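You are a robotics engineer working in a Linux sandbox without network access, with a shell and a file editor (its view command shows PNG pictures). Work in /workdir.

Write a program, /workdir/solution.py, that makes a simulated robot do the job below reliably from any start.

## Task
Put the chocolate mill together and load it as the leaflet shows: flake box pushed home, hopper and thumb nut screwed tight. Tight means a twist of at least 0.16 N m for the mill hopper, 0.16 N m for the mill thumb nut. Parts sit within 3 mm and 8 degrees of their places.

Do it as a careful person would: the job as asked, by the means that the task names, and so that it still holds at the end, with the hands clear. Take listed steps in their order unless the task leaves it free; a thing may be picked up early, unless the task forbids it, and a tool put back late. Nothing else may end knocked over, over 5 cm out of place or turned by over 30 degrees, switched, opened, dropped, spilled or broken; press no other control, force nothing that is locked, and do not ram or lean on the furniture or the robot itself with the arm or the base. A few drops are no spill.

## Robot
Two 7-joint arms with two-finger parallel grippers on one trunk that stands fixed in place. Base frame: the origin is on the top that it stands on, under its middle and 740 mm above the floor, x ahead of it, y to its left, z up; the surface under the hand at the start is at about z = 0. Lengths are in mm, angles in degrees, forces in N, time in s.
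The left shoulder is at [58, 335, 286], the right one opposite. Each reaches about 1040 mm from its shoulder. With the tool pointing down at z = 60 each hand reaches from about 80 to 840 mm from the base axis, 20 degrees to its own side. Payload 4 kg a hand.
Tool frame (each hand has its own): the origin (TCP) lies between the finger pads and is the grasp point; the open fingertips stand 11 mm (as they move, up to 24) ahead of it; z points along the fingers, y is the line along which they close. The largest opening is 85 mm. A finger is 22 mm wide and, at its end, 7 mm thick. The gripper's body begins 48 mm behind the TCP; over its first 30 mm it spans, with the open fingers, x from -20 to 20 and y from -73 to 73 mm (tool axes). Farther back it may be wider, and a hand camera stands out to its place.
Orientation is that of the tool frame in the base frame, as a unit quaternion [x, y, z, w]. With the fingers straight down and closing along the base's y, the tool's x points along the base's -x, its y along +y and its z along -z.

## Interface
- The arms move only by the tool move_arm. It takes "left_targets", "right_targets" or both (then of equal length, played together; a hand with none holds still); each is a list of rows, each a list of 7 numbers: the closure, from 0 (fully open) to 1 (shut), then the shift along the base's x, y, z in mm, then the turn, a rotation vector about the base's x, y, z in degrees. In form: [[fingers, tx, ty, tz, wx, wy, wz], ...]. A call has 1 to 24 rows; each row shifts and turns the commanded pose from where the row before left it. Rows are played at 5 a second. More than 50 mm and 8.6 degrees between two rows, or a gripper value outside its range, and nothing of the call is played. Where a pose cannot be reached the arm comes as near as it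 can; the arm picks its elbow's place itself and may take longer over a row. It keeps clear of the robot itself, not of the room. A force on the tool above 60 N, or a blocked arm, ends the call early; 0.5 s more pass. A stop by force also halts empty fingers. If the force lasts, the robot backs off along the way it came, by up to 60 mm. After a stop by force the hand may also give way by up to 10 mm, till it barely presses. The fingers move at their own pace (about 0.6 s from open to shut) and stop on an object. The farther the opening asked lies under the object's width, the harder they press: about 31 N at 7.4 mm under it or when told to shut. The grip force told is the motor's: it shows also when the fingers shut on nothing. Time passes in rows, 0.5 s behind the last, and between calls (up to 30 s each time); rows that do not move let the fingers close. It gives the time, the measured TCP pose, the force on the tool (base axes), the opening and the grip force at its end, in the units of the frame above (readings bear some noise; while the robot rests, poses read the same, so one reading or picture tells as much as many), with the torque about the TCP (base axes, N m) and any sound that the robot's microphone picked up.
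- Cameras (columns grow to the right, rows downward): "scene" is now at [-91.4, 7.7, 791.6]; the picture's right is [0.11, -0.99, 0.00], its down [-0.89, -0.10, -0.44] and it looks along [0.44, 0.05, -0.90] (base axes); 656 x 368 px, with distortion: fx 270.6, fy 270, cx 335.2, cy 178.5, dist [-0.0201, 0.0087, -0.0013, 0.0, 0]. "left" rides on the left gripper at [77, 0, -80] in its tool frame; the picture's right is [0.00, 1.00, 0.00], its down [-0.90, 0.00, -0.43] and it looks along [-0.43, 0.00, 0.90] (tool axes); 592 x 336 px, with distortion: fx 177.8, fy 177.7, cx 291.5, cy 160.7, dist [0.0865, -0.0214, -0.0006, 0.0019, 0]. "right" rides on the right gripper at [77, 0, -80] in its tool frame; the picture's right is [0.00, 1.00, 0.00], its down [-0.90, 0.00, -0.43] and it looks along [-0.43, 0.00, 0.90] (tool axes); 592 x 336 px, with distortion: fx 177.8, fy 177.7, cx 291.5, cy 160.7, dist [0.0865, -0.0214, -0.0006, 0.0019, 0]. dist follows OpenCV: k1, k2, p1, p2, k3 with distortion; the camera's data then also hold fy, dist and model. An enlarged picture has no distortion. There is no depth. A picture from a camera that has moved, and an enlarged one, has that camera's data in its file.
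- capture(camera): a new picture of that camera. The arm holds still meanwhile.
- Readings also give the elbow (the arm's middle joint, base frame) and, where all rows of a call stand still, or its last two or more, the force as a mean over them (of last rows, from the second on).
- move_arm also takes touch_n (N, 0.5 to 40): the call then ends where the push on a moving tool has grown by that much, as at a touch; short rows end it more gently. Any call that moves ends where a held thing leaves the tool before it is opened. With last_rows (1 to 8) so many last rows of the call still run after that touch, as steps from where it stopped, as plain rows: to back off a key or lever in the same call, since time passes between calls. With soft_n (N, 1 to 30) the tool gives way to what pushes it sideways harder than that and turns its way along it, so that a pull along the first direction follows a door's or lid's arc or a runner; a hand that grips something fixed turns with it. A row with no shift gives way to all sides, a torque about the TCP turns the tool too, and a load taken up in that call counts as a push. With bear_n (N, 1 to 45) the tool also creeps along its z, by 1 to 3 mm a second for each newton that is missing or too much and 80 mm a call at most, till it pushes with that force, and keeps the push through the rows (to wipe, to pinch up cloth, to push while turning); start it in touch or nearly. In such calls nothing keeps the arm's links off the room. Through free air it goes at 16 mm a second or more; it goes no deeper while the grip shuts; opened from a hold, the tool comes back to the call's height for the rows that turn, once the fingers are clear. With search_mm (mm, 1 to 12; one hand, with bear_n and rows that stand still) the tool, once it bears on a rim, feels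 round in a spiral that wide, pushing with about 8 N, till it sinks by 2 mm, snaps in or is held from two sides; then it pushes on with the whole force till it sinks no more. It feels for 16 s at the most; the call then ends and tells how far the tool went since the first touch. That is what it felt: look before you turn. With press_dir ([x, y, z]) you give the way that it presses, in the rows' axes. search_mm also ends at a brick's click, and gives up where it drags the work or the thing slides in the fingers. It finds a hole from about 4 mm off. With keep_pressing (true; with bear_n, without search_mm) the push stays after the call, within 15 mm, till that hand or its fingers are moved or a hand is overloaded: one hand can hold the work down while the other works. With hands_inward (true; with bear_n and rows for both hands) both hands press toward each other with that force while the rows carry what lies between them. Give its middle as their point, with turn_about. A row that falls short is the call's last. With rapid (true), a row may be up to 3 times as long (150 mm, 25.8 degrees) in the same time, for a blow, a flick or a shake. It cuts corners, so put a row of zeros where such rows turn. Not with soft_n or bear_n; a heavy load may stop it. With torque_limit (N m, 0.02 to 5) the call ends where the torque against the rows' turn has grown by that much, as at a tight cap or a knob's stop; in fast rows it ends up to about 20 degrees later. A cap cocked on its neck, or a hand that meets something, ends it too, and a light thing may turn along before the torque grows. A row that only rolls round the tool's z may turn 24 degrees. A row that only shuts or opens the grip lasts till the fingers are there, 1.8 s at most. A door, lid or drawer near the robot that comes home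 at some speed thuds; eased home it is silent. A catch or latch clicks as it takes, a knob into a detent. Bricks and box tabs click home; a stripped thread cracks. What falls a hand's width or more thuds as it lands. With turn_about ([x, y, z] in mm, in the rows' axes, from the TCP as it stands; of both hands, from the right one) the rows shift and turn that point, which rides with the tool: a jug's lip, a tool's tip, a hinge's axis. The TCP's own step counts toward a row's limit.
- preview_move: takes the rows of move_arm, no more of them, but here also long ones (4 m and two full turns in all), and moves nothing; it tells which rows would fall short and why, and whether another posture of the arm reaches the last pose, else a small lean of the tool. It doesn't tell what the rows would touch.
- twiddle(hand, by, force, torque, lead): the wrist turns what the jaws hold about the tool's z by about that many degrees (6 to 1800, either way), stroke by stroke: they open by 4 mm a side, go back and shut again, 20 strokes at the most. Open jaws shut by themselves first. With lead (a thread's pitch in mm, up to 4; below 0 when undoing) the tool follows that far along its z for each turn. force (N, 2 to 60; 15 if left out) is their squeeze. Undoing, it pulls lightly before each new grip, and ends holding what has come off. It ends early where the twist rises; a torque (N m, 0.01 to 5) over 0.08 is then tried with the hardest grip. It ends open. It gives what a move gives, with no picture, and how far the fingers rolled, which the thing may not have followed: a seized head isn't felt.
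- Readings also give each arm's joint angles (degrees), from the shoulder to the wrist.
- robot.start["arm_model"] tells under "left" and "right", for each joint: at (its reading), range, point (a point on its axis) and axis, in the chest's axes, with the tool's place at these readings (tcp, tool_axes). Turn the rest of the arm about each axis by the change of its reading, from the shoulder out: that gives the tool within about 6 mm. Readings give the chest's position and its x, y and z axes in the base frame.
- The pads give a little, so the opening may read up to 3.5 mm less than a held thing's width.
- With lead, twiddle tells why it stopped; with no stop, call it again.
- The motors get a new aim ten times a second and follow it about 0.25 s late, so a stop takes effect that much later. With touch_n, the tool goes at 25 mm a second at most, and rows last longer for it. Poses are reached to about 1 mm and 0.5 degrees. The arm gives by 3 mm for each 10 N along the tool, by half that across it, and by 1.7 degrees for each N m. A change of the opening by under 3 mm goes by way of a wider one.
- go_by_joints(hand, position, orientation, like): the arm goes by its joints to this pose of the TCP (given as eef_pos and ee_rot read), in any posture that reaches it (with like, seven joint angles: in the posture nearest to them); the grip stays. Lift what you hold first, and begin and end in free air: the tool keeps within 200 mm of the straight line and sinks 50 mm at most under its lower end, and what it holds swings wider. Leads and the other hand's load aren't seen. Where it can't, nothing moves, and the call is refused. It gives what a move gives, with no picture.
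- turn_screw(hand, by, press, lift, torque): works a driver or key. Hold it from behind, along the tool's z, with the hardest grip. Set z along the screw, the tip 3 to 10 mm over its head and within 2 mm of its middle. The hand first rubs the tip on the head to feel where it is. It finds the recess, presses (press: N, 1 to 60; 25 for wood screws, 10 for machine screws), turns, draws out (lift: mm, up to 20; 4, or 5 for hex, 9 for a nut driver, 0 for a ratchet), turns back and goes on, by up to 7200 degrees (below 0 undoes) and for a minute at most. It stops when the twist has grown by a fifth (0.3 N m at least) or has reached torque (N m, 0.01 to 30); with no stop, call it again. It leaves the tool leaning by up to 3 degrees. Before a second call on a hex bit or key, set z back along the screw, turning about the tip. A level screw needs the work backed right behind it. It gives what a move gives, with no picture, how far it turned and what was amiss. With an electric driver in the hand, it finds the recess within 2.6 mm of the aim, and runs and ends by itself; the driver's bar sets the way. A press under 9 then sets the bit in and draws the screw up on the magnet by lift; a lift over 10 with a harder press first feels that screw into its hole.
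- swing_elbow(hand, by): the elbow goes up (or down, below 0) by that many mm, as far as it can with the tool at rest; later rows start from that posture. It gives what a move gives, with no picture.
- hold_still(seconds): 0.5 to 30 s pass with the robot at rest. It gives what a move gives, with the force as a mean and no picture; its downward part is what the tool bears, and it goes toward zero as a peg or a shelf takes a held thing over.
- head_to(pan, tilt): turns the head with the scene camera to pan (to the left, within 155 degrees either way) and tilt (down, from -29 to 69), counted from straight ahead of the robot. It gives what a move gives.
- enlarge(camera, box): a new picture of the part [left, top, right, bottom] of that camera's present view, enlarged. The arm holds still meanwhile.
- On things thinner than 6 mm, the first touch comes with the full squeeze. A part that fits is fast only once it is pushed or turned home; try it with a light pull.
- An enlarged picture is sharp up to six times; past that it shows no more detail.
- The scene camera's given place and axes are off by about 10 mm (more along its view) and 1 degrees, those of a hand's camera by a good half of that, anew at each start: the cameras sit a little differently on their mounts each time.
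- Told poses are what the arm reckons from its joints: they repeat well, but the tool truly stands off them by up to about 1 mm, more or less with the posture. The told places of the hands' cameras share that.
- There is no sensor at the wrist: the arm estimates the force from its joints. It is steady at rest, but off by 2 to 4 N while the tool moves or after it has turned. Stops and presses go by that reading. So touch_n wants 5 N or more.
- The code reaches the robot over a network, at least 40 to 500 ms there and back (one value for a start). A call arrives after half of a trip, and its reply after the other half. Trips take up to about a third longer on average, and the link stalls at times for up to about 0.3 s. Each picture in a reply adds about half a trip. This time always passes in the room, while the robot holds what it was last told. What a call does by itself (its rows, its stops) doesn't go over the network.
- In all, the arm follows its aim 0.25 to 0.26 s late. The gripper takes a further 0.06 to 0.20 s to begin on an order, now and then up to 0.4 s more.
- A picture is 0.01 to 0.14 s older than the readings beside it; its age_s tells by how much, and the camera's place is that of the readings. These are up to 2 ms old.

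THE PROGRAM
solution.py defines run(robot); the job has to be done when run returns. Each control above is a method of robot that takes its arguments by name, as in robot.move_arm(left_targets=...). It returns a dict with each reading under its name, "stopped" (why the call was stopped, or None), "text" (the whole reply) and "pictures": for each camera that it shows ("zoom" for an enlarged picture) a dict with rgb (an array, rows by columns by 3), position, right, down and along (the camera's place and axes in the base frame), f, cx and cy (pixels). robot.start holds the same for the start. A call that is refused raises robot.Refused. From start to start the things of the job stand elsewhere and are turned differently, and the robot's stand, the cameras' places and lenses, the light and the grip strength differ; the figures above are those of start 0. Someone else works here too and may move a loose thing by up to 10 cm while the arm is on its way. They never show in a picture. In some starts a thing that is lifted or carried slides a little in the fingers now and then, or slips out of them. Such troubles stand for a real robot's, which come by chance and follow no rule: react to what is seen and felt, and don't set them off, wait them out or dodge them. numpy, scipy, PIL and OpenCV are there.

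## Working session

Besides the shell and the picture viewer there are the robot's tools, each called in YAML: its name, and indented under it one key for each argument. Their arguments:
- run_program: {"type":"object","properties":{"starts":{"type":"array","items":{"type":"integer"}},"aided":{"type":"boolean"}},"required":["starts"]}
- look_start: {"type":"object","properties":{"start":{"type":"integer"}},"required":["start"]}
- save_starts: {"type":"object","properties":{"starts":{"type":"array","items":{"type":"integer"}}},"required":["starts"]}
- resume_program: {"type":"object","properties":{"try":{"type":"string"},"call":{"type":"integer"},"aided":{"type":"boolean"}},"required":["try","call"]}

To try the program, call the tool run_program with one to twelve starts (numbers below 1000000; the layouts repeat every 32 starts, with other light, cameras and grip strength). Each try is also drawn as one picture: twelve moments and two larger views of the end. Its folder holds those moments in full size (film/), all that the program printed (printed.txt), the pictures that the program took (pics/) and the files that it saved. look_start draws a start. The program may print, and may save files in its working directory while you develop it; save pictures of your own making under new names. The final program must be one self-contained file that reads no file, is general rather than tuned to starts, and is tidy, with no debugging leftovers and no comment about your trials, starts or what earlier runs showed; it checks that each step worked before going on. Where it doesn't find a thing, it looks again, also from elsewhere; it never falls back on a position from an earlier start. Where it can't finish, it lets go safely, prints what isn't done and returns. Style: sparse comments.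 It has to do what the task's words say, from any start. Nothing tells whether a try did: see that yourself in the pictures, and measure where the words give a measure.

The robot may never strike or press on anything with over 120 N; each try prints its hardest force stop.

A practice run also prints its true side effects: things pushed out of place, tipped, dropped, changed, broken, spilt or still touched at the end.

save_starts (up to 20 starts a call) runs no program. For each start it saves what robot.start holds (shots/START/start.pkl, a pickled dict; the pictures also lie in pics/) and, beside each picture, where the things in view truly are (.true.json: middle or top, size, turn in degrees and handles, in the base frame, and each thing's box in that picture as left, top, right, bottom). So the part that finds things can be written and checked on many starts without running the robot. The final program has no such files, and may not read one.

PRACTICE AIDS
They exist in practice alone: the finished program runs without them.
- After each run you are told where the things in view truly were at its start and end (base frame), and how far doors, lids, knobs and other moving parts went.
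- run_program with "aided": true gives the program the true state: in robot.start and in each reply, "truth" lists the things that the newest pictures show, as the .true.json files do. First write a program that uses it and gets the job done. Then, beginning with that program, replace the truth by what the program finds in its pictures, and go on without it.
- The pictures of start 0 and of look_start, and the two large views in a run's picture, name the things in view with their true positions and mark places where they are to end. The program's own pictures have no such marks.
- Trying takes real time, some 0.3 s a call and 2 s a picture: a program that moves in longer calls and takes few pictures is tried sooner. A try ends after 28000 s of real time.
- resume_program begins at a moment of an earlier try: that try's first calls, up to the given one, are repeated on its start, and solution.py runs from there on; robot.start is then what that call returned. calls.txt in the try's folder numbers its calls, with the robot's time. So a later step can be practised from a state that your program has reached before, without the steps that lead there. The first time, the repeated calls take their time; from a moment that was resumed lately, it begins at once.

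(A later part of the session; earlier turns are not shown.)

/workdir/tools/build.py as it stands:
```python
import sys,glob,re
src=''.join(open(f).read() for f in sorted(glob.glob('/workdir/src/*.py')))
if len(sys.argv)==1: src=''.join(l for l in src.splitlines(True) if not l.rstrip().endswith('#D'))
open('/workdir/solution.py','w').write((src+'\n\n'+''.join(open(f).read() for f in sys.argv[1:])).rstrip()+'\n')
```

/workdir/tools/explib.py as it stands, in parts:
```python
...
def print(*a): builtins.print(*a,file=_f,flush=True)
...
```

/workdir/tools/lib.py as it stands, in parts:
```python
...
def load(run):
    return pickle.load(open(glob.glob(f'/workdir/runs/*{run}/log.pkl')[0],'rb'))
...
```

run_program:
  starts: [22,23,24,25,26,27,28,29,30,31]

```text
start 22: the program ran to its end; ended at 632 s after 266 calls; force stops 0; side effects: none; picture: runs/023_start22/film.png
truly, at the start (base frame, mm): chocolate mill base middle [216.0, -3.0, 77.0], turned 58.0 degrees; mill flake box middle [292.0, 461.0, 18.0], turned -109.0 degrees; grating disc middle [435.0, 124.0, 9.0], turned -2.0 degrees; white chocolate wheel middle [457.0, -135.0, 18.0], turned 137.0 degrees; mill press plate middle [332.0, -359.0, 34.0], turned 47.0 degrees; mill crank middle [171.0, -264.0, 22.0], turned -88.0 degrees; mill hopper middle [309.0, 157.0, 29.0], turned 96.0 degrees; mill thumb nut middle [357.0, -21.0, 8.0], turned 149.0 degrees; chocolate mill leaflet middle [616.0, 65.0, 133.0], turned -87.0 degrees; marble disc board middle [366.0, 290.0, 4.0], turned -75.0 degrees; marble crank board middle [360.0, -257.0, 4.0], turned -82.0 degrees
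truly, at the end (base frame, mm): chocolate mill base middle [216.0, -3.0, 77.0], turned 58.0 degrees; mill flake box middle [208.0, 1.0, 34.0], turned 58.0 degrees; white chocolate wheel middle [196.0, 10.0, 77.0], turned 141.0 degrees; mill press plate middle [196.0, 9.0, 116.0], turned 148.0 degrees; mill crank middle [213.0, 34.0, 151.0], turned 56.0 degrees; mill hopper middle [197.0, 9.0, 88.0], turned 94.0 degrees; mill thumb nut middle [197.0, 9.0, 151.0], turned -154.0 degrees
The mill is assembled and loaded.

start 23: the program ran to its end; ended at 737 s after 319 calls; force stops 0; side effects: none; picture: runs/023_start23/film.png
truly, at the start (base frame, mm): chocolate mill base middle [340.0, -52.0, 77.0], turned 82.0 degrees; mill flake box middle [274.0, 278.0, 26.0], turned -142.0 degrees; grating disc middle [180.0, 82.0, 9.0], turned 180.0 degrees; white chocolate wheel middle [170.0, -102.0, 13.0], turned -140.0 degrees; mill press plate middle [204.0, -424.0, 29.0], turned -79.0 degrees; mill crank middle [315.0, -471.0, 24.0], turned -153.0 degrees; mill hopper middle [391.0, 264.0, 32.0], turned 0.0 degrees; mill thumb nut middle [191.0, -182.0, 8.0], turned -1.0 degrees; chocolate mill leaflet middle [555.0, -117.0, 133.0], turned -88.0 degrees; marble crank board middle [312.0, -344.0, 4.0], turned -78.0 degrees; marble disc board middle [294.0, 239.0, 4.0], turned -95.0 degrees
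truly, at the end (base frame, mm): chocolate mill base middle [300.0, -46.0, 77.0], turned 82.0 degrees; mill flake box middle [292.0, -44.0, 34.0], turned 82.0 degrees; grating disc middle [278.0, -43.0, 71.0], turned -165.0 degrees; mill press plate middle [278.0, -43.0, 116.0], turned 81.0 degrees; mill crank middle [283.0, -13.0, 151.0], turned 80.0 degrees; mill hopper middle [278.0, -43.0, 88.0], turned -38.0 degrees; mill thumb nut middle [278.0, -43.0, 151.0], turned 36.0 degrees
thumb nut: the fingers missed it
The mill is assembled and loaded.

start 24: the program ran to its end; ended at 684 s after 296 calls; force stops 0; side effects: none; picture: runs/023_start24/film.png
truly, at the start (base frame, mm): chocolate mill base middle [406.0, -31.0, 77.0], turned 114.0 degrees; mill flake box middle [217.0, 227.0, 26.0], turned 16.0 degrees; grating disc middle [314.0, 344.0, 17.0], turned 134.0 degrees; white chocolate wheel middle [233.0, -196.0, 13.0], turned 84.0 degrees; mill press plate middle [535.0, -338.0, 26.0], turned 127.0 degrees; mill crank middle [431.0, -281.0, 30.0], turned 57.0 degrees; mill hopper middle [400.0, 188.0, 28.0], turned -161.0 degrees; mill thumb nut middle [153.0, -84.0, 8.0], turned 43.0 degrees; marble disc board middle [288.0, 291.0, 4.0], turned -82.0 degrees; chocolate mill leaflet middle [627.0, -24.0, 133.0], turned -90.0 degrees; marble crank board middle [378.0, -254.0, 4.0], turned -92.0 degrees
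truly, at the end (base frame, mm): chocolate mill base middle [406.0, -31.0, 77.0], turned 114.0 degrees; mill flake box middle [398.0, -34.0, 34.0], turned 114.0 degrees; grating disc middle [386.0, -40.0, 71.0], turned 69.0 degrees; mill press plate middle [385.0, -40.0, 116.0], turned -158.0 degrees; mill crank middle [375.0, -12.0, 151.0], turned 110.0 degrees; mill hopper middle [386.0, -40.0, 88.0], turned 178.0 degrees; mill thumb nut middle [386.0, -40.0, 151.0], turned -15.0 degrees
flake box: it slipped out of the fingers
The mill is assembled and loaded.

start 25: the program ran to its end; ended at 711 s after 298 calls; force stops 0; side effects: none; picture: runs/023_start25/film.png
truly, at the start (base frame, mm): chocolate mill base middle [320.0, 216.0, 77.0], turned 162.0 degrees; mill flake box middle [601.0, 450.0, 18.0], turned 115.0 degrees; grating disc middle [370.0, 364.0, 17.0], turned -23.0 degrees; white chocolate wheel middle [138.0, 111.0, 13.0], turned -174.0 degrees; mill press plate middle [449.0, 6.0, 34.0], turned -176.0 degrees; mill crank middle [182.0, -103.0, 22.0], turned 98.0 degrees; mill hopper middle [332.0, 578.0, 32.0], turned 1.0 degrees; mill thumb nut middle [470.0, 212.0, 8.0], turned 119.0 degrees; marble crank board middle [368.0, -64.0, 4.0], turned -90.0 degrees; chocolate mill leaflet middle [633.0, 172.0, 133.0], turned -89.0 degrees; marble disc board middle [332.0, 494.0, 4.0], turned -114.0 degrees
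truly, at the end (base frame, mm): chocolate mill base middle [320.0, 216.0, 77.0], turned 162.0 degrees; mill flake box middle [318.0, 208.0, 34.0], turned 162.0 degrees; grating disc middle [314.0, 194.0, 71.0], turned 4.0 degrees; white chocolate wheel middle [315.0, 195.0, 77.0], turned -174.0 degrees; mill press plate middle [313.0, 194.0, 116.0], turned -109.0 degrees; mill crank middle [285.0, 204.0, 151.0], turned 160.0 degrees; mill hopper middle [313.0, 194.0, 88.0], turned -79.0 degrees; mill thumb nut middle [313.0, 194.0, 151.0], turned 104.0 degrees
flake box: it lies otherwise than it seemed
flake box: it lies otherwise than it seemed
thumb nut: the fingers missed it
The mill is assembled and loaded.

start 26: the program ran to its end; ended at 736 s after 374 calls; force stops 0; side effects: none; picture: runs/023_start26/film.png
truly, at the start (base frame, mm): chocolate mill base middle [325.0, -38.0, 77.0], turned 156.0 degrees; mill flake box middle [374.0, 175.0, 26.0], turned 26.0 degrees; grating disc middle [241.0, 314.0, 17.0], turned -167.0 degrees; white chocolate wheel middle [376.0, -189.0, 13.0], turned 93.0 degrees; mill press plate middle [162.0, -246.0, 26.0], turned 80.0 degrees; mill crank middle [174.0, -455.0, 22.0], turned 34.0 degrees; mill hopper middle [366.0, 350.0, 28.0], turned 174.0 degrees; mill thumb nut middle [327.0, -372.0, 16.0], turned 43.0 degrees; chocolate mill leaflet middle [551.0, -142.0, 133.0], turned -95.0 degrees; marble disc board middle [275.0, 222.0, 4.0], turned -78.0 degrees; marble crank board middle [282.0, -317.0, 4.0], turned -124.0 degrees
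truly, at the end (base frame, mm): chocolate mill base middle [325.0, -39.0, 77.0], turned 156.0 degrees; mill flake box middle [321.0, -46.0, 34.0], turned 156.0 degrees; grating disc middle [316.0, -59.0, 71.0], turned 162.0 degrees; white chocolate wheel middle [316.0, -59.0, 77.0], turned 92.0 degrees; mill press plate middle [162.0, -246.0, 26.0], turned 80.0 degrees; mill crank middle [174.0, -455.0, 22.0], turned 34.0 degrees; mill hopper middle [316.0, -59.0, 88.0], turned 106.0 degrees; mill thumb nut middle [327.0, -372.0, 16.0], turned 43.0 degrees
press plate: the left hand fell short of its goal
press plate: the left hand fell short of its goal
press plate: the left hand fell short of its goal
press plate: the left hand fell short of its goal
press plate: the left hand fell short of its goal
press plate: the left hand fell short of its goal
press plate: the left hand fell short of its goal
press plate: the left hand fell short of its goal
press plate: the left hand fell short of its goal
press plate: the left hand fell short of its goal
press plate: the left hand fell short of its goal
press plate: the left hand fell short of its goal
press plate: the left hand fell short of its goal
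press plate: the left hand fell short of its goal
press plate: the left hand fell short of its goal
press plate: the left hand fell short of its goal
press plate: the left hand fell short of its goal
press plate: the left hand fell short of its goal
press plate: the left hand fell short of its goal
press plate: the left hand fell short of its goal
press plate: the left hand fell short of its goal
press plate: the left hand fell short of its goal
press plate: the left hand fell short of its goal
press plate: the left hand fell short of its goal
press plate: the left hand fell short of its goal
press plate: the left hand fell short of its goal
press plate: the left hand fell short of its goal
press plate: the left hand fell short of its goal
press plate: the left hand fell short of its goal
press plate: the left hand fell short of its goal
press plate: the left hand fell short of its goal
press plate: the left hand fell short of its goal
press plate: the left hand fell short of its goal
press plate: the left hand fell short of its goal
press plate: the left hand fell short of its goal
press plate: the left hand fell short of its goal
press plate: the left hand fell short of its goal
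press plate: the left hand fell short of its goal
press plate: the left hand fell short of its goal
press plate: the left hand fell short of its goal
Not fitted: press plate, crank, thumb nut

start 27: the program ran to its end; ended at 974 s after 471 calls; force stops 0; side effects: none; picture: runs/023_start27/film.png
truly, at the start (base frame, mm): chocolate mill base middle [392.0, 244.0, 77.0], turned -99.0 degrees; mill flake box middle [273.0, 427.0, 26.0], turned -175.0 degrees; grating disc middle [193.0, 229.0, 9.0], turned 161.0 degrees; white chocolate wheel middle [423.0, 31.0, 21.0], turned -8.0 degrees; mill press plate middle [323.0, -42.0, 34.0], turned -116.0 degrees; mill crank middle [172.0, -107.0, 22.0], turned 10.0 degrees; mill hopper middle [551.0, 462.0, 24.0], turned 138.0 degrees; mill thumb nut middle [486.0, -68.0, 13.0], turned 40.0 degrees; chocolate mill leaflet middle [626.0, 108.0, 133.0], turned -89.0 degrees; marble crank board middle [379.0, -74.0, 4.0], turned -84.0 degrees; marble disc board middle [343.0, 453.0, 4.0], turned -95.0 degrees
truly, at the end (base frame, mm): chocolate mill base middle [392.0, 244.0, 77.0], turned -99.0 degrees; mill flake box middle [400.0, 242.0, 34.0], turned -99.0 degrees; grating disc middle [415.0, 240.0, 71.0], turned 135.0 degrees; mill press plate middle [415.0, 241.0, 116.0], turned -99.0 degrees; mill crank middle [409.0, 211.0, 151.0], turned -101.0 degrees; mill hopper middle [414.0, 240.0, 88.0], turned 114.0 degrees; mill thumb nut middle [414.0, 240.0, 151.0], turned 58.0 degrees
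thumb nut: it is not on its seat
The mill is assembled and loaded.

start 28: the program ran to its end; ended at 642 s after 239 calls; force stops 0; side effects: none; picture: runs/023_start28/film.png
truly, at the start (base frame, mm): chocolate mill base middle [263.0, -132.0, 77.0], turned 111.0 degrees; mill flake box middle [199.0, 150.0, 26.0], turned -50.0 degrees; grating disc middle [144.0, 224.0, 17.0], turned -75.0 degrees; white chocolate wheel middle [418.0, -529.0, 13.0], turned -77.0 degrees; mill press plate middle [509.0, -420.0, 30.0], turned -55.0 degrees; mill crank middle [467.0, -134.0, 22.0], turned -46.0 degrees; mill hopper middle [417.0, -5.0, 24.0], turned -67.0 degrees; mill thumb nut middle [351.0, -369.0, 16.0], turned -89.0 degrees; marble crank board middle [389.0, -361.0, 4.0], turned -86.0 degrees; chocolate mill leaflet middle [627.0, -124.0, 133.0], turned -90.0 degrees
truly, at the end (base frame, mm): chocolate mill base middle [262.0, -132.0, 77.0], turned 111.0 degrees; mill flake box middle [255.0, -136.0, 34.0], turned 111.0 degrees; grating disc middle [241.0, -140.0, 71.0], turned -108.0 degrees; white chocolate wheel middle [240.0, -139.0, 77.0], turned 7.0 degrees; mill press plate middle [241.0, -141.0, 116.0], turned 21.0 degrees; mill crank middle [231.0, -113.0, 151.0], turned 110.0 degrees; mill hopper middle [241.0, -140.0, 88.0], turned -61.0 degrees; mill thumb nut middle [241.0, -140.0, 151.0], turned -16.0 degrees
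The mill is assembled and loaded.

start 29: the program ran to its end; ended at 738 s after 304 calls; force stops 0; side effects: none; picture: runs/023_start29/film.png
truly, at the start (base frame, mm): chocolate mill base middle [385.0, 174.0, 77.0], turned -96.0 degrees; mill flake box middle [396.0, 371.0, 26.0], turned 91.0 degrees; grating disc middle [174.0, 200.0, 9.0], turned 100.0 degrees; white chocolate wheel middle [223.0, -216.0, 13.0], turned 49.0 degrees; mill press plate middle [182.0, 43.0, 30.0], turned -107.0 degrees; mill crank middle [414.0, -143.0, 13.0], turned -110.0 degrees; mill hopper middle [272.0, 435.0, 32.0], turned -140.0 degrees; mill thumb nut middle [262.0, -123.0, 16.0], turned -149.0 degrees; marble crank board middle [283.0, -67.0, 4.0], turned -100.0 degrees; marble disc board middle [292.0, 425.0, 4.0], turned -83.0 degrees; chocolate mill leaflet middle [626.0, 220.0, 133.0], turned -92.0 degrees
truly, at the end (base frame, mm): chocolate mill base middle [385.0, 175.0, 77.0], turned -96.0 degrees; mill flake box middle [394.0, 174.0, 34.0], turned -96.0 degrees; grating disc middle [408.0, 173.0, 71.0], turned 77.0 degrees; mill press plate middle [408.0, 173.0, 116.0], turned -96.0 degrees; mill crank middle [404.0, 143.0, 151.0], turned -97.0 degrees; mill hopper middle [407.0, 172.0, 88.0], turned 140.0 degrees; mill thumb nut middle [407.0, 172.0, 151.0], turned -141.0 degrees
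crank: the right arm was stopped: stopped in row 1 (right hand): the arm was blocked (hand on something outside); the commanded pose is now the measured one
The mill is assembled and loaded.

start 30: the program ran to its end; ended at 9 s after 3 calls; force stops 0; side effects: none; picture: runs/023_start30/film.png
truly, at the start (base frame, mm): chocolate mill base middle [333.0, -120.0, 77.0], turned 93.0 degrees; mill flake box middle [131.0, 78.0, 18.0], turned -50.0 degrees; grating disc middle [409.0, 368.0, 9.0], turned -64.0 degrees; white chocolate wheel middle [263.0, 0.0, 13.0], turned 152.0 degrees; mill press plate middle [301.0, -353.0, 34.0], turned -16.0 degrees; mill crank middle [615.0, -343.0, 22.0], turned -127.0 degrees; mill hopper middle [409.0, 181.0, 32.0], turned 72.0 degrees; mill thumb nut middle [387.0, -524.0, 8.0], turned 42.0 degrees; chocolate mill leaflet middle [598.0, -37.0, 133.0], turned -95.0 degrees; marble disc board middle [333.0, 152.0, 4.0], turned -91.0 degrees; marble crank board middle [313.0, -329.0, 4.0], turned -91.0 degrees
truly, at the end (base frame, mm): chocolate mill base middle [333.0, -120.0, 77.0], turned 93.0 degrees; mill flake box middle [131.0, 78.0, 18.0], turned -50.0 degrees; grating disc middle [409.0, 368.0, 9.0], turned -64.0 degrees; white chocolate wheel middle [263.0, 0.0, 13.0], turned 152.0 degrees; mill press plate middle [301.0, -353.0, 34.0], turned -16.0 degrees; mill crank middle [615.0, -343.0, 22.0], turned -127.0 degrees; mill hopper middle [409.0, 181.0, 32.0], turned 72.0 degrees; mill thumb nut middle [387.0, -524.0, 8.0], turned 42.0 degrees; marble disc board middle [333.0, 152.0, 4.0], turned -91.0 degrees; chocolate mill leaflet middle [598.0, -37.0, 133.0], turned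 -95.0 degrees
getting ready: the left arm finds no clear way
getting ready: the left arm finds no clear way
getting ready: the left arm finds no clear way
standing back: the left arm finds no clear way
standing back: the left arm finds no clear way
standing back: the left arm finds no clear way
Not fitted: flake box, grating disc, hopper, chocolate wheel, press plate, crank, thumb nut

start 31: the program ran to its end; ended at 736 s after 315 calls; force stops 0; side effects: none; picture: runs/023_start31/film.png
truly, at the start (base frame, mm): chocolate mill base middle [332.0, -200.0, 77.0], turned -90.0 degrees; mill flake box middle [159.0, 167.0, 24.0], turned 52.0 degrees; grating disc middle [388.0, -28.0, 9.0], turned 162.0 degrees; white chocolate wheel middle [222.0, -417.0, 21.0], turned -132.0 degrees; mill press plate middle [164.0, -247.0, 26.0], turned -174.0 degrees; mill crank middle [267.0, -44.0, 22.0], turned 180.0 degrees; mill hopper middle [167.0, -148.0, 24.0], turned 20.0 degrees; chocolate mill leaflet middle [580.0, -184.0, 133.0], turned -89.0 degrees; marble crank board middle [306.0, -400.0, 4.0], turned -88.0 degrees; marble disc board middle [270.0, 145.0, 4.0], turned -96.0 degrees
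truly, at the end (base frame, mm): chocolate mill base middle [332.0, -200.0, 77.0], turned -90.0 degrees; mill flake box middle [340.0, -200.0, 34.0], turned -90.0 degrees; grating disc middle [354.0, -200.0, 71.0], turned 142.0 degrees; white chocolate wheel middle [354.0, -199.0, 77.0], turned -94.0 degrees; mill press plate middle [355.0, -199.0, 116.0], turned -180.0 degrees; mill crank middle [354.0, -229.0, 151.0], turned -91.0 degrees; mill hopper middle [354.0, -200.0, 88.0], turned 34.0 degrees; mill thumb nut middle [354.0, -200.0, 151.0], turned 107.0 degrees
The mill is assembled and loaded.
```

```bash
cd /workdir && cp solution.py tmp/final_v1.py && python3 tools/build.py tools/dev.py && ls runs/023_start26 && cat runs/023_start30/calls.txt | cut -c1-600; sed -n '165,215p' runs/023_start26/calls.txt | cut -c1-200
```

```text
calls.txt
film
film.png
pics
printed.txt
solution.py
1 4.6 s move_arm
2 7.7 s move_arm
3 8.9 s move_arm
165 357.9 s move_arm
166 359.1 s move_arm
167 360.8 s move_arm
168 362.4 s move_arm
169 362.6 s enlarge
170 363.2 s enlarge
171 368.4 s move_arm
172 370.2 s move_arm
173 373.6 s move_arm
174 377.2 s move_arm
175 377.5 s enlarge
176 378.0 s enlarge
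177 380.1 s move_arm
178 384.3 s move_arm
179 386.5 s move_arm
180 386.9 s enlarge
181 387.4 s enlarge
182 389.4 s move_arm
183 390.7 s move_arm
184 391.0 s enlarge
185 391.4 s enlarge
186 393.4 s move_arm
187 395.8 s go_by_joints
188 399.2 s move_arm
189 402.5 s move_arm
190 402.8 s enlarge
191 403.3 s enlarge
192 407.4 s move_arm
193 409.2 s move_arm
194 409.6 s enlarge
195 412.9 s move_arm
196 414.1 s move_arm
197 414.4 s enlarge
198 414.9 s enlarge
199 417.0 s move_arm
200 420.3 s move_arm
201 422.3 s move_arm
202 422.6 s enlarge
203 423.2 s enlarge
204 425.2 s move_arm
205 428.7 s move_arm
206 432.1 s move_arm
207 432.4 s enlarge
208 432.9 s enlarge
209 437.1 s move_arm
210 439.9 s move_arm
211 443.3 s move_arm
212 445.3 s move_arm
213 445.6 s enlarge
214 446.1 s enlarge
215 448.2 s move_arm
```

run_program:
  starts: [23,25,26,27,29,30]
  aided: true

```text
start 23: the program ran to its end; ended at 699 s after 284 calls; force stops 0; side effects: none; picture: runs/024_start23/film.png
truly, at the start (base frame, mm): chocolate mill base middle [340.0, -52.0, 77.0], turned 82.0 degrees; mill flake box middle [274.0, 278.0, 26.0], turned -142.0 degrees; grating disc middle [180.0, 82.0, 9.0], turned 180.0 degrees; white chocolate wheel middle [170.0, -102.0, 13.0], turned -140.0 degrees; mill press plate middle [204.0, -424.0, 29.0], turned -79.0 degrees; mill crank middle [315.0, -471.0, 24.0], turned -153.0 degrees; mill hopper middle [391.0, 264.0, 32.0], turned 0.0 degrees; mill thumb nut middle [191.0, -182.0, 8.0], turned -1.0 degrees; chocolate mill leaflet middle [555.0, -117.0, 133.0], turned -88.0 degrees; marble crank board middle [312.0, -344.0, 4.0], turned -78.0 degrees; marble disc board middle [294.0, 239.0, 4.0], turned -95.0 degrees
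truly, at the end (base frame, mm): chocolate mill base middle [295.0, -45.0, 77.0], turned 82.0 degrees; mill flake box middle [286.0, -43.0, 34.0], turned 82.0 degrees; grating disc middle [272.0, -42.0, 71.0], turned -180.0 degrees; mill press plate middle [272.0, -43.0, 116.0], turned -99.0 degrees; mill crank middle [277.0, -13.0, 151.0], turned 79.0 degrees; mill hopper middle [272.0, -42.0, 88.0], turned -53.0 degrees; mill thumb nut middle [272.0, -42.0, 151.0], turned 13.0 degrees
The mill is assembled and loaded.
real 789 cpu 45 began 04:36:14

start 25: the program ran to its end; ended at 626 s after 249 calls; force stops 0; side effects: none; picture: runs/024_start25/film.png
truly, at the start (base frame, mm): chocolate mill base middle [320.0, 216.0, 77.0], turned 162.0 degrees; mill flake box middle [601.0, 450.0, 18.0], turned 115.0 degrees; grating disc middle [370.0, 364.0, 17.0], turned -23.0 degrees; white chocolate wheel middle [138.0, 111.0, 13.0], turned -174.0 degrees; mill press plate middle [449.0, 6.0, 34.0], turned -176.0 degrees; mill crank middle [182.0, -103.0, 22.0], turned 98.0 degrees; mill hopper middle [332.0, 578.0, 32.0], turned 1.0 degrees; mill thumb nut middle [470.0, 212.0, 8.0], turned 119.0 degrees; marble crank board middle [368.0, -64.0, 4.0], turned -90.0 degrees; chocolate mill leaflet middle [633.0, 172.0, 133.0], turned -89.0 degrees; marble disc board middle [332.0, 494.0, 4.0], turned -114.0 degrees
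truly, at the end (base frame, mm): chocolate mill base middle [320.0, 215.0, 77.0], turned 161.0 degrees; mill flake box middle [317.0, 208.0, 34.0], turned 161.0 degrees; grating disc middle [313.0, 194.0, 71.0], turned 3.0 degrees; white chocolate wheel middle [313.0, 193.0, 77.0], turned 162.0 degrees; mill press plate middle [313.0, 194.0, 116.0], turned -108.0 degrees; mill crank middle [285.0, 203.0, 151.0], turned 161.0 degrees; mill hopper middle [313.0, 194.0, 88.0], turned -77.0 degrees; mill thumb nut middle [313.0, 194.0, 151.0], turned 123.0 degrees
flake box: it lies otherwise than it seemed
flake box: it lies otherwise than it seemed
flake box: it is no longer where it was
The mill is assembled and loaded.
real 761 cpu 55 began 04:36:12

start 26: the program ran to its end; ended at 496 s after 260 calls; force stops 0; side effects: none; picture: runs/024_start26/film.png
truly, at the start (base frame, mm): chocolate mill base middle [325.0, -38.0, 77.0], turned 156.0 degrees; mill flake box middle [374.0, 175.0, 26.0], turned 26.0 degrees; grating disc middle [241.0, 314.0, 17.0], turned -167.0 degrees; white chocolate wheel middle [376.0, -189.0, 13.0], turned 93.0 degrees; mill press plate middle [162.0, -246.0, 26.0], turned 80.0 degrees; mill crank middle [174.0, -455.0, 22.0], turned 34.0 degrees; mill hopper middle [366.0, 350.0, 28.0], turned 174.0 degrees; mill thumb nut middle [327.0, -372.0, 16.0], turned 43.0 degrees; chocolate mill leaflet middle [551.0, -142.0, 133.0], turned -95.0 degrees; marble disc board middle [275.0, 222.0, 4.0], turned -78.0 degrees; marble crank board middle [282.0, -317.0, 4.0], turned -124.0 degrees
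truly, at the end (base frame, mm): chocolate mill base middle [325.0, -39.0, 77.0], turned 156.0 degrees; mill flake box middle [321.0, -46.0, 34.0], turned 156.0 degrees; grating disc middle [316.0, -59.0, 71.0], turned 162.0 degrees; white chocolate wheel middle [316.0, -59.0, 77.0], turned 92.0 degrees; mill press plate middle [162.0, -246.0, 26.0], turned 80.0 degrees; mill crank middle [174.0, -455.0, 22.0], turned 34.0 degrees; mill hopper middle [316.0, -59.0, 88.0], turned 58.0 degrees; mill thumb nut middle [327.0, -372.0, 16.0], turned 43.0 degrees
hopper: it is no longer where it was
press plate: the left hand fell short of its goal
press plate: the left hand fell short of its goal
press plate: the left hand fell short of its goal
press plate: the left hand fell short of its goal
press plate: the left hand fell short of its goal
press plate: the left hand fell short of its goal
press plate: the left hand fell short of its goal
press plate: the left hand fell short of its goal
press plate: the left hand fell short of its goal
press plate: the left hand fell short of its goal
press plate: the left hand fell short of its goal
press plate: the left hand fell short of its goal
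press plate: the left hand fell short of its goal
press plate: the left hand fell short of its goal
press plate: the left hand fell short of its goal
press plate: the left hand fell short of its goal
press plate: the left hand fell short of its goal
press plate: the left hand fell short of its goal
press plate: the left hand fell short of its goal
press plate: the left hand fell short of its goal
press plate: the left hand fell short of its goal
press plate: the left hand fell short of its goal
press plate: the left hand fell short of its goal
press plate: the left hand fell short of its goal
press plate: the left hand fell short of its goal
press plate: the left hand fell short of its goal
press plate: the left hand fell short of its goal
press plate: the left hand fell short of its goal
press plate: the left hand fell short of its goal
press plate: the left hand fell short of its goal
press plate: the left hand fell short of its goal
press plate: the left hand fell short of its goal
press plate: the left hand fell short of its goal
press plate: the left hand fell short of its goal
press plate: the left hand fell short of its goal
press plate: the left hand fell short of its goal
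press plate: the left hand fell short of its goal
press plate: the left hand fell short of its goal
press plate: the left hand fell short of its goal
press plate: the left hand fell short of its goal
Not fitted: press plate, crank, thumb nut
real 543 cpu 56 began 04:36:14

start 27: the program ran to its end; ended at 1547 s after 493 calls; force stops 0; side effects: none; picture: runs/024_start27/film.png
truly, at the start (base frame, mm): chocolate mill base middle [392.0, 244.0, 77.0], turned -99.0 degrees; mill flake box middle [273.0, 427.0, 26.0], turned -175.0 degrees; grating disc middle [193.0, 229.0, 9.0], turned 161.0 degrees; white chocolate wheel middle [423.0, 31.0, 21.0], turned -8.0 degrees; mill press plate middle [323.0, -42.0, 34.0], turned -116.0 degrees; mill crank middle [172.0, -107.0, 22.0], turned 10.0 degrees; mill hopper middle [551.0, 462.0, 24.0], turned 138.0 degrees; mill thumb nut middle [486.0, -68.0, 13.0], turned 40.0 degrees; chocolate mill leaflet middle [626.0, 108.0, 133.0], turned -89.0 degrees; marble crank board middle [379.0, -74.0, 4.0], turned -84.0 degrees; marble disc board middle [343.0, 453.0, 4.0], turned -95.0 degrees
truly, at the end (base frame, mm): chocolate mill base middle [392.0, 244.0, 77.0], turned -99.0 degrees; mill flake box middle [400.0, 241.0, 34.0], turned -99.0 degrees; grating disc middle [415.0, 241.0, 71.0], turned 135.0 degrees; mill press plate middle [415.0, 240.0, 116.0], turned -109.0 degrees; mill crank middle [404.0, 212.0, 150.0], turned -111.0 degrees; mill hopper middle [414.0, 240.0, 88.0], turned 114.0 degrees; mill thumb nut middle [414.0, 240.0, 151.0], turned 112.0 degrees
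truly, parts that move: kettle lid turns from 0 (shut) to 82 (open) degrees: -0 at the start, -0 to -0 on the way, -0 at the end
thumb nut: it slipped out of the fingers
thumb nut: it lies otherwise than it seemed
thumb nut: it slipped out of the fingers
thumb nut: it lies otherwise than it seemed
thumb nut: the right arm was stopped: stopped in row 1 (right hand): the held thing left the tool; the commanded pose is now the measured one
The mill is assembled and loaded.
real 1839 cpu 57 began 04:36:32

start 29: the program ran to its end; ended at 844 s after 387 calls; force stops 0; side effects: none; picture: runs/024_start29/film.png
truly, at the start (base frame, mm): chocolate mill base middle [385.0, 174.0, 77.0], turned -96.0 degrees; mill flake box middle [396.0, 371.0, 26.0], turned 91.0 degrees; grating disc middle [174.0, 200.0, 9.0], turned 100.0 degrees; white chocolate wheel middle [223.0, -216.0, 13.0], turned 49.0 degrees; mill press plate middle [182.0, 43.0, 30.0], turned -107.0 degrees; mill crank middle [414.0, -143.0, 13.0], turned -110.0 degrees; mill hopper middle [272.0, 435.0, 32.0], turned -140.0 degrees; mill thumb nut middle [262.0, -123.0, 16.0], turned -149.0 degrees; marble crank board middle [283.0, -67.0, 4.0], turned -100.0 degrees; marble disc board middle [292.0, 425.0, 4.0], turned -83.0 degrees; chocolate mill leaflet middle [626.0, 220.0, 133.0], turned -92.0 degrees
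truly, at the end (base frame, mm): chocolate mill base middle [380.0, 188.0, 77.0], turned -103.0 degrees; mill flake box middle [387.0, 187.0, 34.0], turned -103.0 degrees; grating disc middle [403.0, 183.0, 71.0], turned 70.0 degrees; mill press plate middle [403.0, 183.0, 116.0], turned -103.0 degrees; mill crank middle [395.0, 154.0, 151.0], turned -105.0 degrees; mill hopper middle [402.0, 183.0, 88.0], turned 119.0 degrees; mill thumb nut middle [402.0, 183.0, 151.0], turned -131.0 degrees
crank: it lies otherwise than it seemed
crank: it lies otherwise than it seemed
The mill is assembled and loaded.
real 952 cpu 68 began 04:36:29

start 30: the program ran to its end; ended at 9 s after 3 calls; force stops 0; side effects: none; picture: runs/024_start30/film.png
truly, at the start (base frame, mm): chocolate mill base middle [333.0, -120.0, 77.0], turned 93.0 degrees; mill flake box middle [131.0, 78.0, 18.0], turned -50.0 degrees; grating disc middle [409.0, 368.0, 9.0], turned -64.0 degrees; white chocolate wheel middle [263.0, 0.0, 13.0], turned 152.0 degrees; mill press plate middle [301.0, -353.0, 34.0], turned -16.0 degrees; mill crank middle [615.0, -343.0, 22.0], turned -127.0 degrees; mill hopper middle [409.0, 181.0, 32.0], turned 72.0 degrees; mill thumb nut middle [387.0, -524.0, 8.0], turned 42.0 degrees; chocolate mill leaflet middle [598.0, -37.0, 133.0], turned -95.0 degrees; marble disc board middle [333.0, 152.0, 4.0], turned -91.0 degrees; marble crank board middle [313.0, -329.0, 4.0], turned -91.0 degrees
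truly, at the end (base frame, mm): chocolate mill base middle [333.0, -120.0, 77.0], turned 93.0 degrees; mill flake box middle [131.0, 78.0, 18.0], turned -50.0 degrees; grating disc middle [409.0, 368.0, 9.0], turned -64.0 degrees; white chocolate wheel middle [263.0, 0.0, 13.0], turned 152.0 degrees; mill press plate middle [301.0, -353.0, 34.0], turned -16.0 degrees; mill crank middle [615.0, -343.0, 22.0], turned -127.0 degrees; mill hopper middle [409.0, 181.0, 32.0], turned 72.0 degrees; mill thumb nut middle [387.0, -524.0, 8.0], turned 42.0 degrees; marble disc board middle [333.0, 152.0, 4.0], turned -91.0 degrees; chocolate mill leaflet middle [598.0, -37.0, 133.0], turned -95.0 degrees
getting ready: the left arm finds no clear way
getting ready: the left arm finds no clear way
getting ready: the left arm finds no clear way
standing back: the left arm finds no clear way
standing back: the left arm finds no clear way
standing back: the left arm finds no clear way
Not fitted: flake box, grating disc, hopper, chocolate wheel, press plate, crank, thumb nut
real 12 cpu 5 began 04:36:14
```

```bash
cd /workdir && cat runs/024_start30/out.txt | cut -c1-260; python3 - <<'EOF'
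import pickle
L=pickle.load(open('/workdir/runs/024_start30/log.pkl','rb'))
r=L[0]['reply']
print({k:v for k,v in r.items() if 'eef' in k or 'joint' in k or 'elbow' in k or 'head' in k})
EOF
ls runs/024_start30/pics; n=$(grep -n -m1 "fell short" runs/024_start26/out.txt | cut -d: -f1); sed -n "$((n-14)),$((n+6))p" runs/024_start26/out.txt | cut -c1-420
```

```text
   4.3    # 1 move r 12  [506.8, -388.5, 476.3] F [-1.8, -2.7, -2.6] Mz 0.04 w 85.10 0.00 J [-40, 12, -43, 68, 10, 88, 85] 
   7.3    # 2 move r 12  [374.2, -506.8, 655.4] F [0.8, -4.2, -1.9] Mz 0.00 w 85.10 0.00 J [-57, -5, -21, 52, -5, 100, 22] 
   8.5    # 3 move r 3  [326.0, -516.0, 692.9] F [-0.1, -4.0, -2.8] Mz 0.06 w 85.10 0.10 J [-65, -8, -18, 47, -10, 105, 6] 
   8.5 SETBACK getting ready the left arm finds no clear way
   8.5 SETBACK getting ready the left arm finds no clear way
   8.5 SETBACK getting ready the left arm finds no clear way
   8.5 SETBACK standing back the left arm finds no clear way
   8.5 SETBACK standing back the left arm finds no clear way
   8.5 SETBACK standing back the left arm finds no clear way
{'left_eef_pos': [421.4, 184.4, 332.3], 'left_joint angles': [-2.3, 13.3, -30.7, 88.6, 6.9, 80.0, 151.0], 'left_elbow': [154.1, 339.9, 696.1], 'right_eef_pos': [497.9, -218.1, 283.2], 'right_joint angles': [-22.3, 33.0, -61.8, 83.7, 29.2, 80.4, 139.7], 'right_elbow': [265.0, -424.1, 642.1], 'head pan, tilt': [-14.6, 68.2]}
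000_left.json
000_left.png
000_right.json
000_right.png
000_scene.json
000_scene.png
 359.6    # 170 move r 22 {'touch_n': 7} [315.0, -59.2, 136.1] F [-0.2, 1.2, 0.9] Mz 0.12 w 43.30 20.70 J [22, 25, -32, 116, 20, 43, -16] 
 359.6 LOWERED chocolate wheel [-0.48 -0.41  1.04]
 360.8    # 171 move r 1  [315.2, -59.1, 136.4] F [-1.5, 0.8, 1.5] Mz 0.03 w 52.50 0.10 J [22, 25, -33, 116, 20, 43, -16] 
 362.4    # 172 move r 4  [313.5, -60.6, 186.4] F [0.4, 1.0, 0.4] Mz -0.22 w 52.50 0.00 J [19, 20, -36, 112, 15, 51, -11] 
 364.0    # 173 move r 1  [315.5, -58.7, 217.9] F [-0.1, 0.9, 0.4] Mz -0.03 w 85.10 0.10 J [18, 18, -36, 106, 12, 59, -9] 
 364.0 base [315.89 -59.07   0.25] yaw 156.1 tilt 0.1 [ 0.47 -0.15  0.23  0.07  0.02  0.03] 0.88
 364.0 SEAT chocolate wheel [-0.02 -0.13 -0.53  0.1  -0.03  0.01] 0.77
 369.9    # 176 move r 12  [462.7, -400.1, 557.7] F [0.3, 1.1, 0.4] Mz -0.05 w 85.10 0.10 J [-19, -1, -9, 66, 0, 90, 2] 
 371.8    # 177 move r 5  [325.9, -517.2, 693.3] F [1.2, 1.9, 0.3] Mz -0.16 w 85.10 0.00 J [-29, -8, 4, 48, 2, 104, -1] 
 376.1    # 178 move l 12  [465.2, 0.7, 423.6] F [-0.4, 0.0, -0.1] Mz -0.04 w 85.10 0.10 J [39, 18, 0, 66, 0, 81, 10] 
 378.9    # 179 move l 10  [163.6, -197.0, 179.6] F [-0.3, -1.0, 1.7] Mz -0.09 w 85.10 0.00 J [72, 38, -13, 78, 9, 65, 11] 
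 378.9 pin press plate [ 162.06 -245.76    0.11] yaw -4.4 tilt 0.4 0.71
 378.9 GRIP press plate left 14.40 -0.55 [ 161.63 -245.86   65.21] yaw -94.4 tilt 179.6
 381.9    # 182 move l 2  [163.3, -223.3, 146.7] F [-2.0, 0.6, 0.2] Mz -0.13 w 54.40 0.00 J [73, 43, -12, 74, 9, 64, 10] ['left hand out of reach, approached as far as the arm can: row 2 (row 2: the arm would meet the other arm; shor']
 381.9 SETBACK press plate the left hand fell short of its goal
 385.3    # 183 move l 12  [200.0, -243.7, 280.9] F [-1.6, 0.6, 0.6] Mz -0.28 w 85.10 0.10 J [66, 43, -26, 51, 17, 89, 77] 
 387.4    # 184 move l 6  [210.1, -250.4, 176.0] F [-1.5, -1.1, 0.6] Mz -0.30 w 85.10 0.10 J [63, 49, -29, 61, 23, 75, 95] 
 387.4 pin press plate [ 163.79 -245.82    0.72] yaw -3.7 tilt 0.3 0.67
 387.4 GRIP press plate left 14.40 -0.55 [ 163.74 -246.17   65.82] yaw 176.3 tilt 179.7
 391.4    # 187 move l 10  [163.3, -246.3, 191.2] F [-2.1, -0.3, 0.2] Mz -0.17 w 54.40 0.00 J [66, 46, -30, 64, 22, 75, 90] ['left hand out of reach, approached as far as the arm can: row 8 (row 8: the arm would meet the other arm; shor']
 391.4 SETBACK press plate the left hand fell short of its goal
```

View /workdir/runs/024_start30/pics/000_scene.png

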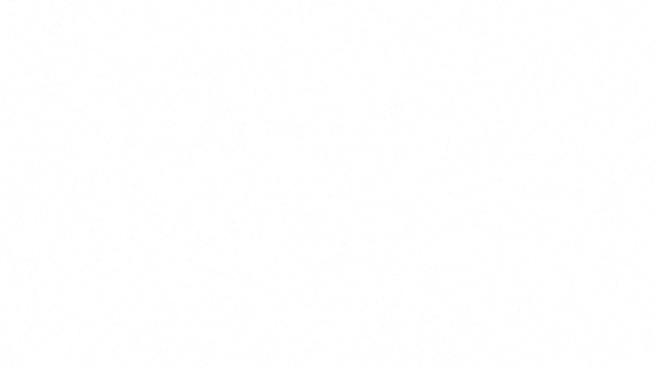

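```bash
cd /workdir && cat runs/024_start30/pics/000_scene.json; echo; python3 - <<'EOF'
import cv2,numpy as np,glob,json
a=[cv2.imread(f'/workdir/runs/024_start30/pics/000_{c}.png') for c in ('left','right')]
cv2.imwrite('/workdir/tmp/v.png',np.hstack(a))
seen=set()
for f in sorted(glob.glob('/workdir/runs/*/pics/000_scene.png'))+sorted(glob.glob('/workdir/shots/*/pics/000_scene.png')):
    s=f.split('/')[3].split('start')[-1]
    if s in seen: continue
    seen.add(s)
    j=json.load(open(f[:-3]+'json')); im=cv2.imread(f)
    al=j.get('along') or j.get('camera',{}).get('along')
    print(s,'pan %.0f tilt %.1f'%(np.degrees(np.arctan2(al[1],al[0])),-np.degrees(np.arcsin(al[2]))),'white %.2f'%(im.min(-1)>245).mean(),end=' | ')
EOF
```

```text
{"position": [-99.8, -15.7, 786.5], "right": [-0.2522, -0.9677, 0.0], "down": [-0.8987, 0.2343, -0.3708], "along": [0.3588, -0.0935, -0.9287], "f": 252.7, "cx": 335.2, "cy": 178.5, "fy": 252.1, "dist": [-0.0201, 0.0087, -0.0013, 0.0, 0], "model": "radial", "age_s": 0.026}
0 pan 6 tilt 63.7 white 0.00 | 8 pan -3 tilt 61.5 white 0.00 | 2 pan 13 tilt 64.3 white 0.00 | 7 pan -11 tilt 69.3 white 0.00 | 9 pan -28 tilt 60.7 white 0.00 | 1 pan 4 tilt 68.0 white 0.00 | 10 pan 25 tilt 68.7 white 0.00 | 11 pan 20 tilt 58.1 white 0.00 | 13 pan -18 tilt 60.4 white 0.00 | 14 pan -9 tilt 61.7 white 0.00 | 3 pan -17 tilt 51.4 white 0.00 | 39 pan -13 tilt 63.8 white 0.00 | 4 pan 6 tilt 59.6 white 0.00 | 12 pan 20 tilt 62.1 white 0.00 | 5 pan -6 tilt 68.0 white 0.00 | 6 pan -1 tilt 63.3 white 0.00 | 15 pan -16 tilt 59.0 white 0.00 | 32 pan 11 tilt 68.7 white 0.00 | 33 pan -15 tilt 56.4 white 0.00 | 34 pan 7 tilt 64.6 white 0.00 | 35 pan -24 tilt 57.2 white 0.00 | 36 pan 8 tilt 65.5 white 0.00 | 37 pan -13 tilt 68.7 white 0.00 | 38 pan -12 tilt 65.6 white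 0.00 | 40 pan -4 tilt 61.4 white 0.00 | 41 pan -30 tilt 64.3 white 0.00 | 42 pan 17 tilt 66.1 white 0.00 | 43 pan 15 tilt 59.0 white 0.00 | 44 pan 16 tilt 62.6 white 0.00 | 45 pan -20 tilt 62.3 white 0.00 | 46 pan 1 tilt 62.2 white 0.00 | 47 pan -6 tilt 66.9 white 0.00 | 64 pan 2 tilt 68.7 white 0.00 | 65 pan -5 tilt 65.3 white 0.00 | 66 pan 5 tilt 65.3 white 0.00 | 67 pan -19 tilt 56.0 white 0.00 | 68 pan 10 tilt 64.6 white 0.00 | 69 pan -5 tilt 64.2 white 0.00 | 70 pan 3 tilt 60.6 white 0.00 | 71 pan -3 tilt 69.2 white 0.00 | 72 pan -10 tilt 60.8 white 0.00 | 73 pan -31 tilt 68.7 white 0.00 | 74 pan 31 tilt 65.7 white 0.00 | 75 pan 17 tilt 58.8 white 0.00 | 76 pan 18 tilt 62.4 white 0.00 | 103 pan -6 tilt 66.6 white 0.00 | 16 pan -3 tilt 68.7 white 0.00 | 17 pan -30 tilt 60.8 white 0.00 | 18 pan -21 tilt 62.8 white 0.00 | 19 pan 3 tilt 61.7 white 0.00 | 20 pan 0 tilt 62.5 white 0.00 | 21 pan -4 tilt 60.4 white 0.00 | 77 pan -10 tilt 63.4 white 0.00 | 78 pan -10 tilt 61.6 white 0.00 | 79 pan -3 tilt 63.6 white 0.00 | 100 pan 11 tilt 68.7 white 0.00 | 101 pan -2 tilt 68.7 white 0.00 | 48 pan -16 tilt 61.2 white 0.00 | 49 pan -26 tilt 65.9 white 0.00 | 50 pan -33 tilt 65.4 white 0.00 | 51 pan 9 tilt 62.0 white 0.00 | 52 pan 2 tilt 56.7 white 0.00 | 53 pan -6 tilt 60.9 white 0.00 | 96 pan 6 tilt 64.5 white 0.00 | 97 pan -8 tilt 63.0 white 0.00 | 98 pan 26 tilt 67.7 white 0.00 | 99 pan -2 tilt 58.6 white 0.00 | 22 pan -0 tilt 64.2 white 0.00 | 23 pan -8 tilt 62.1 white 0.00 | 24 pan -15 tilt 64.5 white 0.00 | 25 pan 26 tilt 59.5 white 0.00 | 26 pan -5 tilt 62.1 white 0.00 | 27 pan 40 tilt 61.9 white 0.35 | 28 pan -16 tilt 63.1 white 0.00 | 29 pan 12 tilt 60.4 white 0.00 | 30 pan -15 tilt 68.2 white 1.00 | 31 pan 4 tilt 62.5 white 0.00 | 130 pan 16 tilt 64.8 white 0.00 | 162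 pan 4 tilt 64.8 white 0.00 | 
```

View /workdir/tmp/v.png

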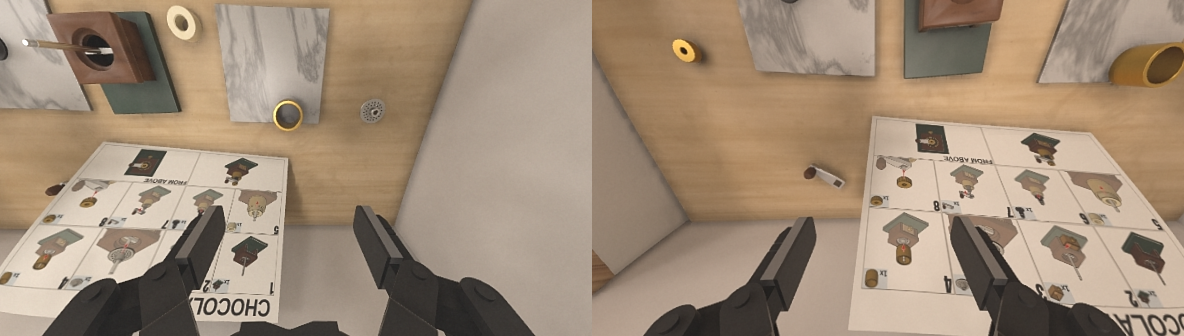

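```bash
cd /workdir && ls runs/024_start27/pics | head -8; ls runs/024_start30/film; python3 - <<'EOF'
import cv2,numpy as np,glob
fs=['/workdir/runs/024_start27/pics/000_scene.png']+sorted(glob.glob('/workdir/runs/024_start27/pics/*_scene.png'))[1:2]
cv2.imwrite('/workdir/tmp/v.png',np.hstack([cv2.imread(f) for f in fs]))
print(fs)
EOF
```

```text
000_left.json
000_left.png
000_right.json
000_right.png
000_scene.json
000_scene.png
008_scene.json
008_scene.png
00_0s.png
01_0s.png
02_0s.png
03_7s.png
04_7s.png
05_7s.png
06_7s.png
07_7s.png
08_7s.png
09_9s.png
10_9s.png
11_9s.png
['/workdir/runs/024_start27/pics/000_scene.png', '/workdir/runs/024_start27/pics/008_scene.png']
```

View /workdir/tmp/v.png

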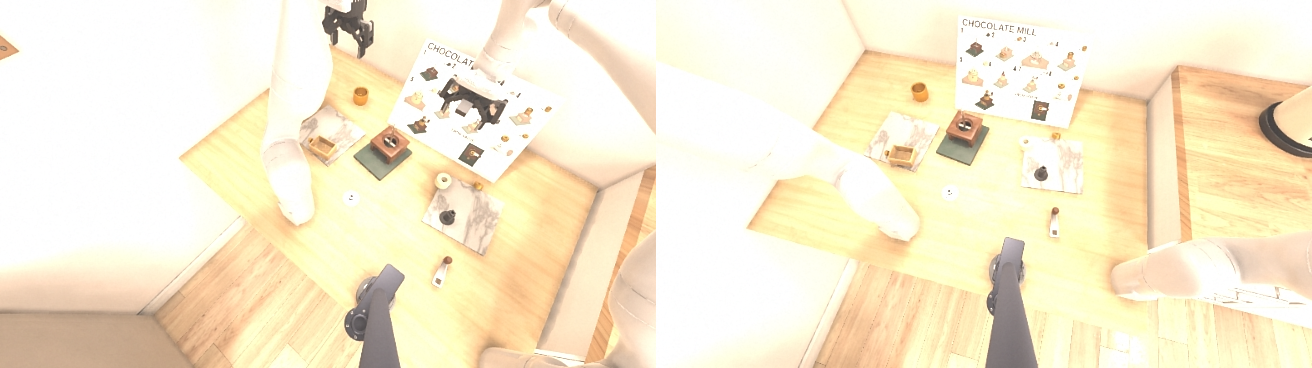

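View /workdir/runs/024_start30/film.png

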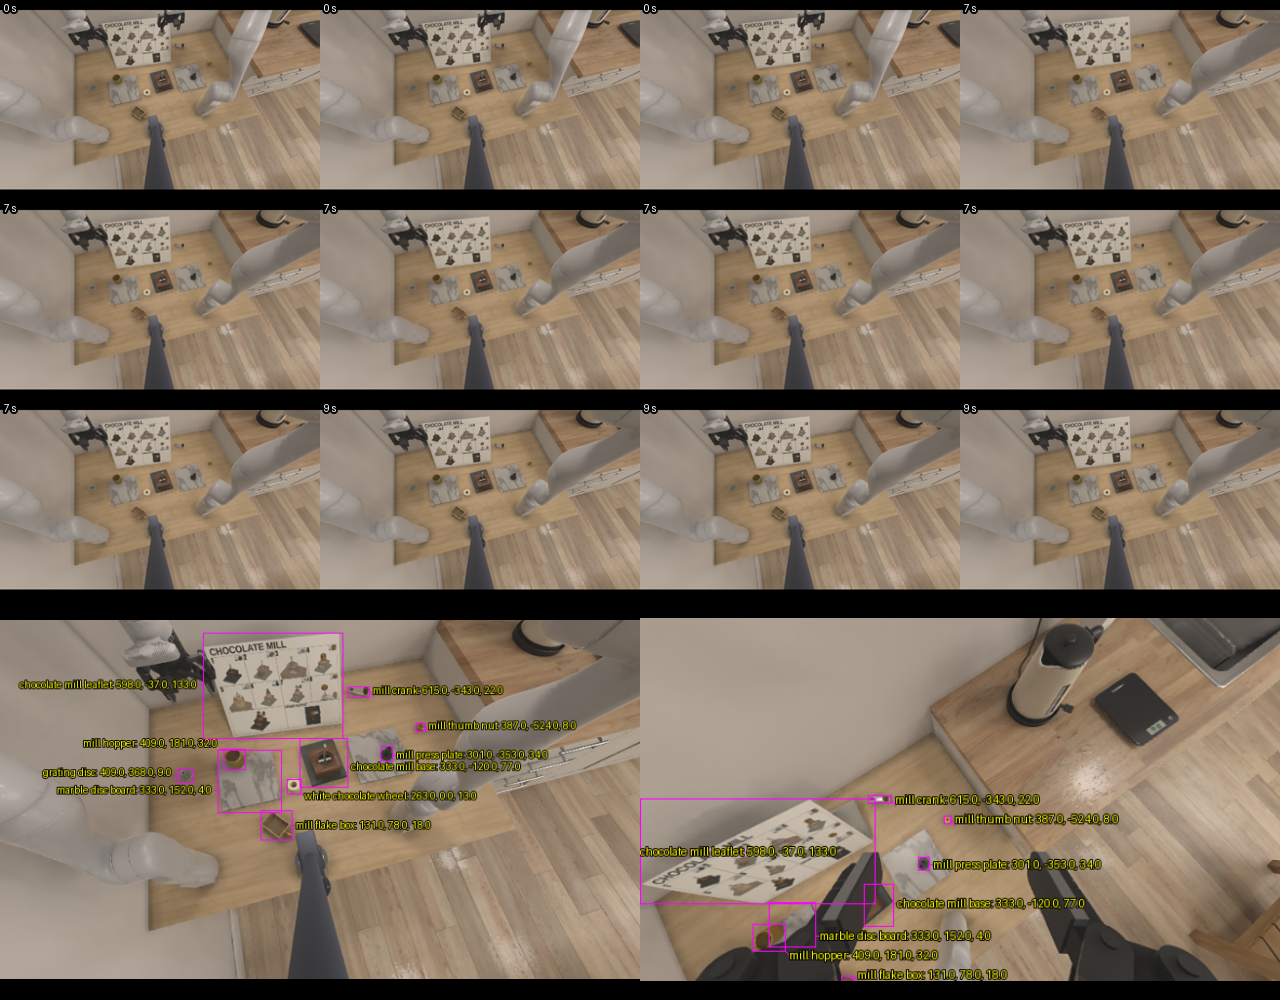

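```bash
cd /workdir && cat > solution.py <<'EOF'
import numpy as np
def run(robot):
    def show(tag, r):
        print(tag, r.get("clock"), {k: (np.round(np.mean(p["rgb"], (0, 1))).tolist(), round(float((np.min(p["rgb"], -1) > 245).mean()), 2)) for k, p in r["pictures"].items()})
    show("start", robot.start)
    for _ in range(2):
        show("capture", robot.capture(camera="scene"))
    show("zoom", robot.enlarge(camera="scene", box=[250, 100, 410, 190]))
    robot.hold_still(seconds=10)
    show("later", robot.capture(camera="scene"))
    robot.head_to(pan=10, tilt=55)
    show("turned", robot.capture(camera="scene"))
    show("again", robot.capture(camera="scene"))
EOF
```

```text
(no output)
```

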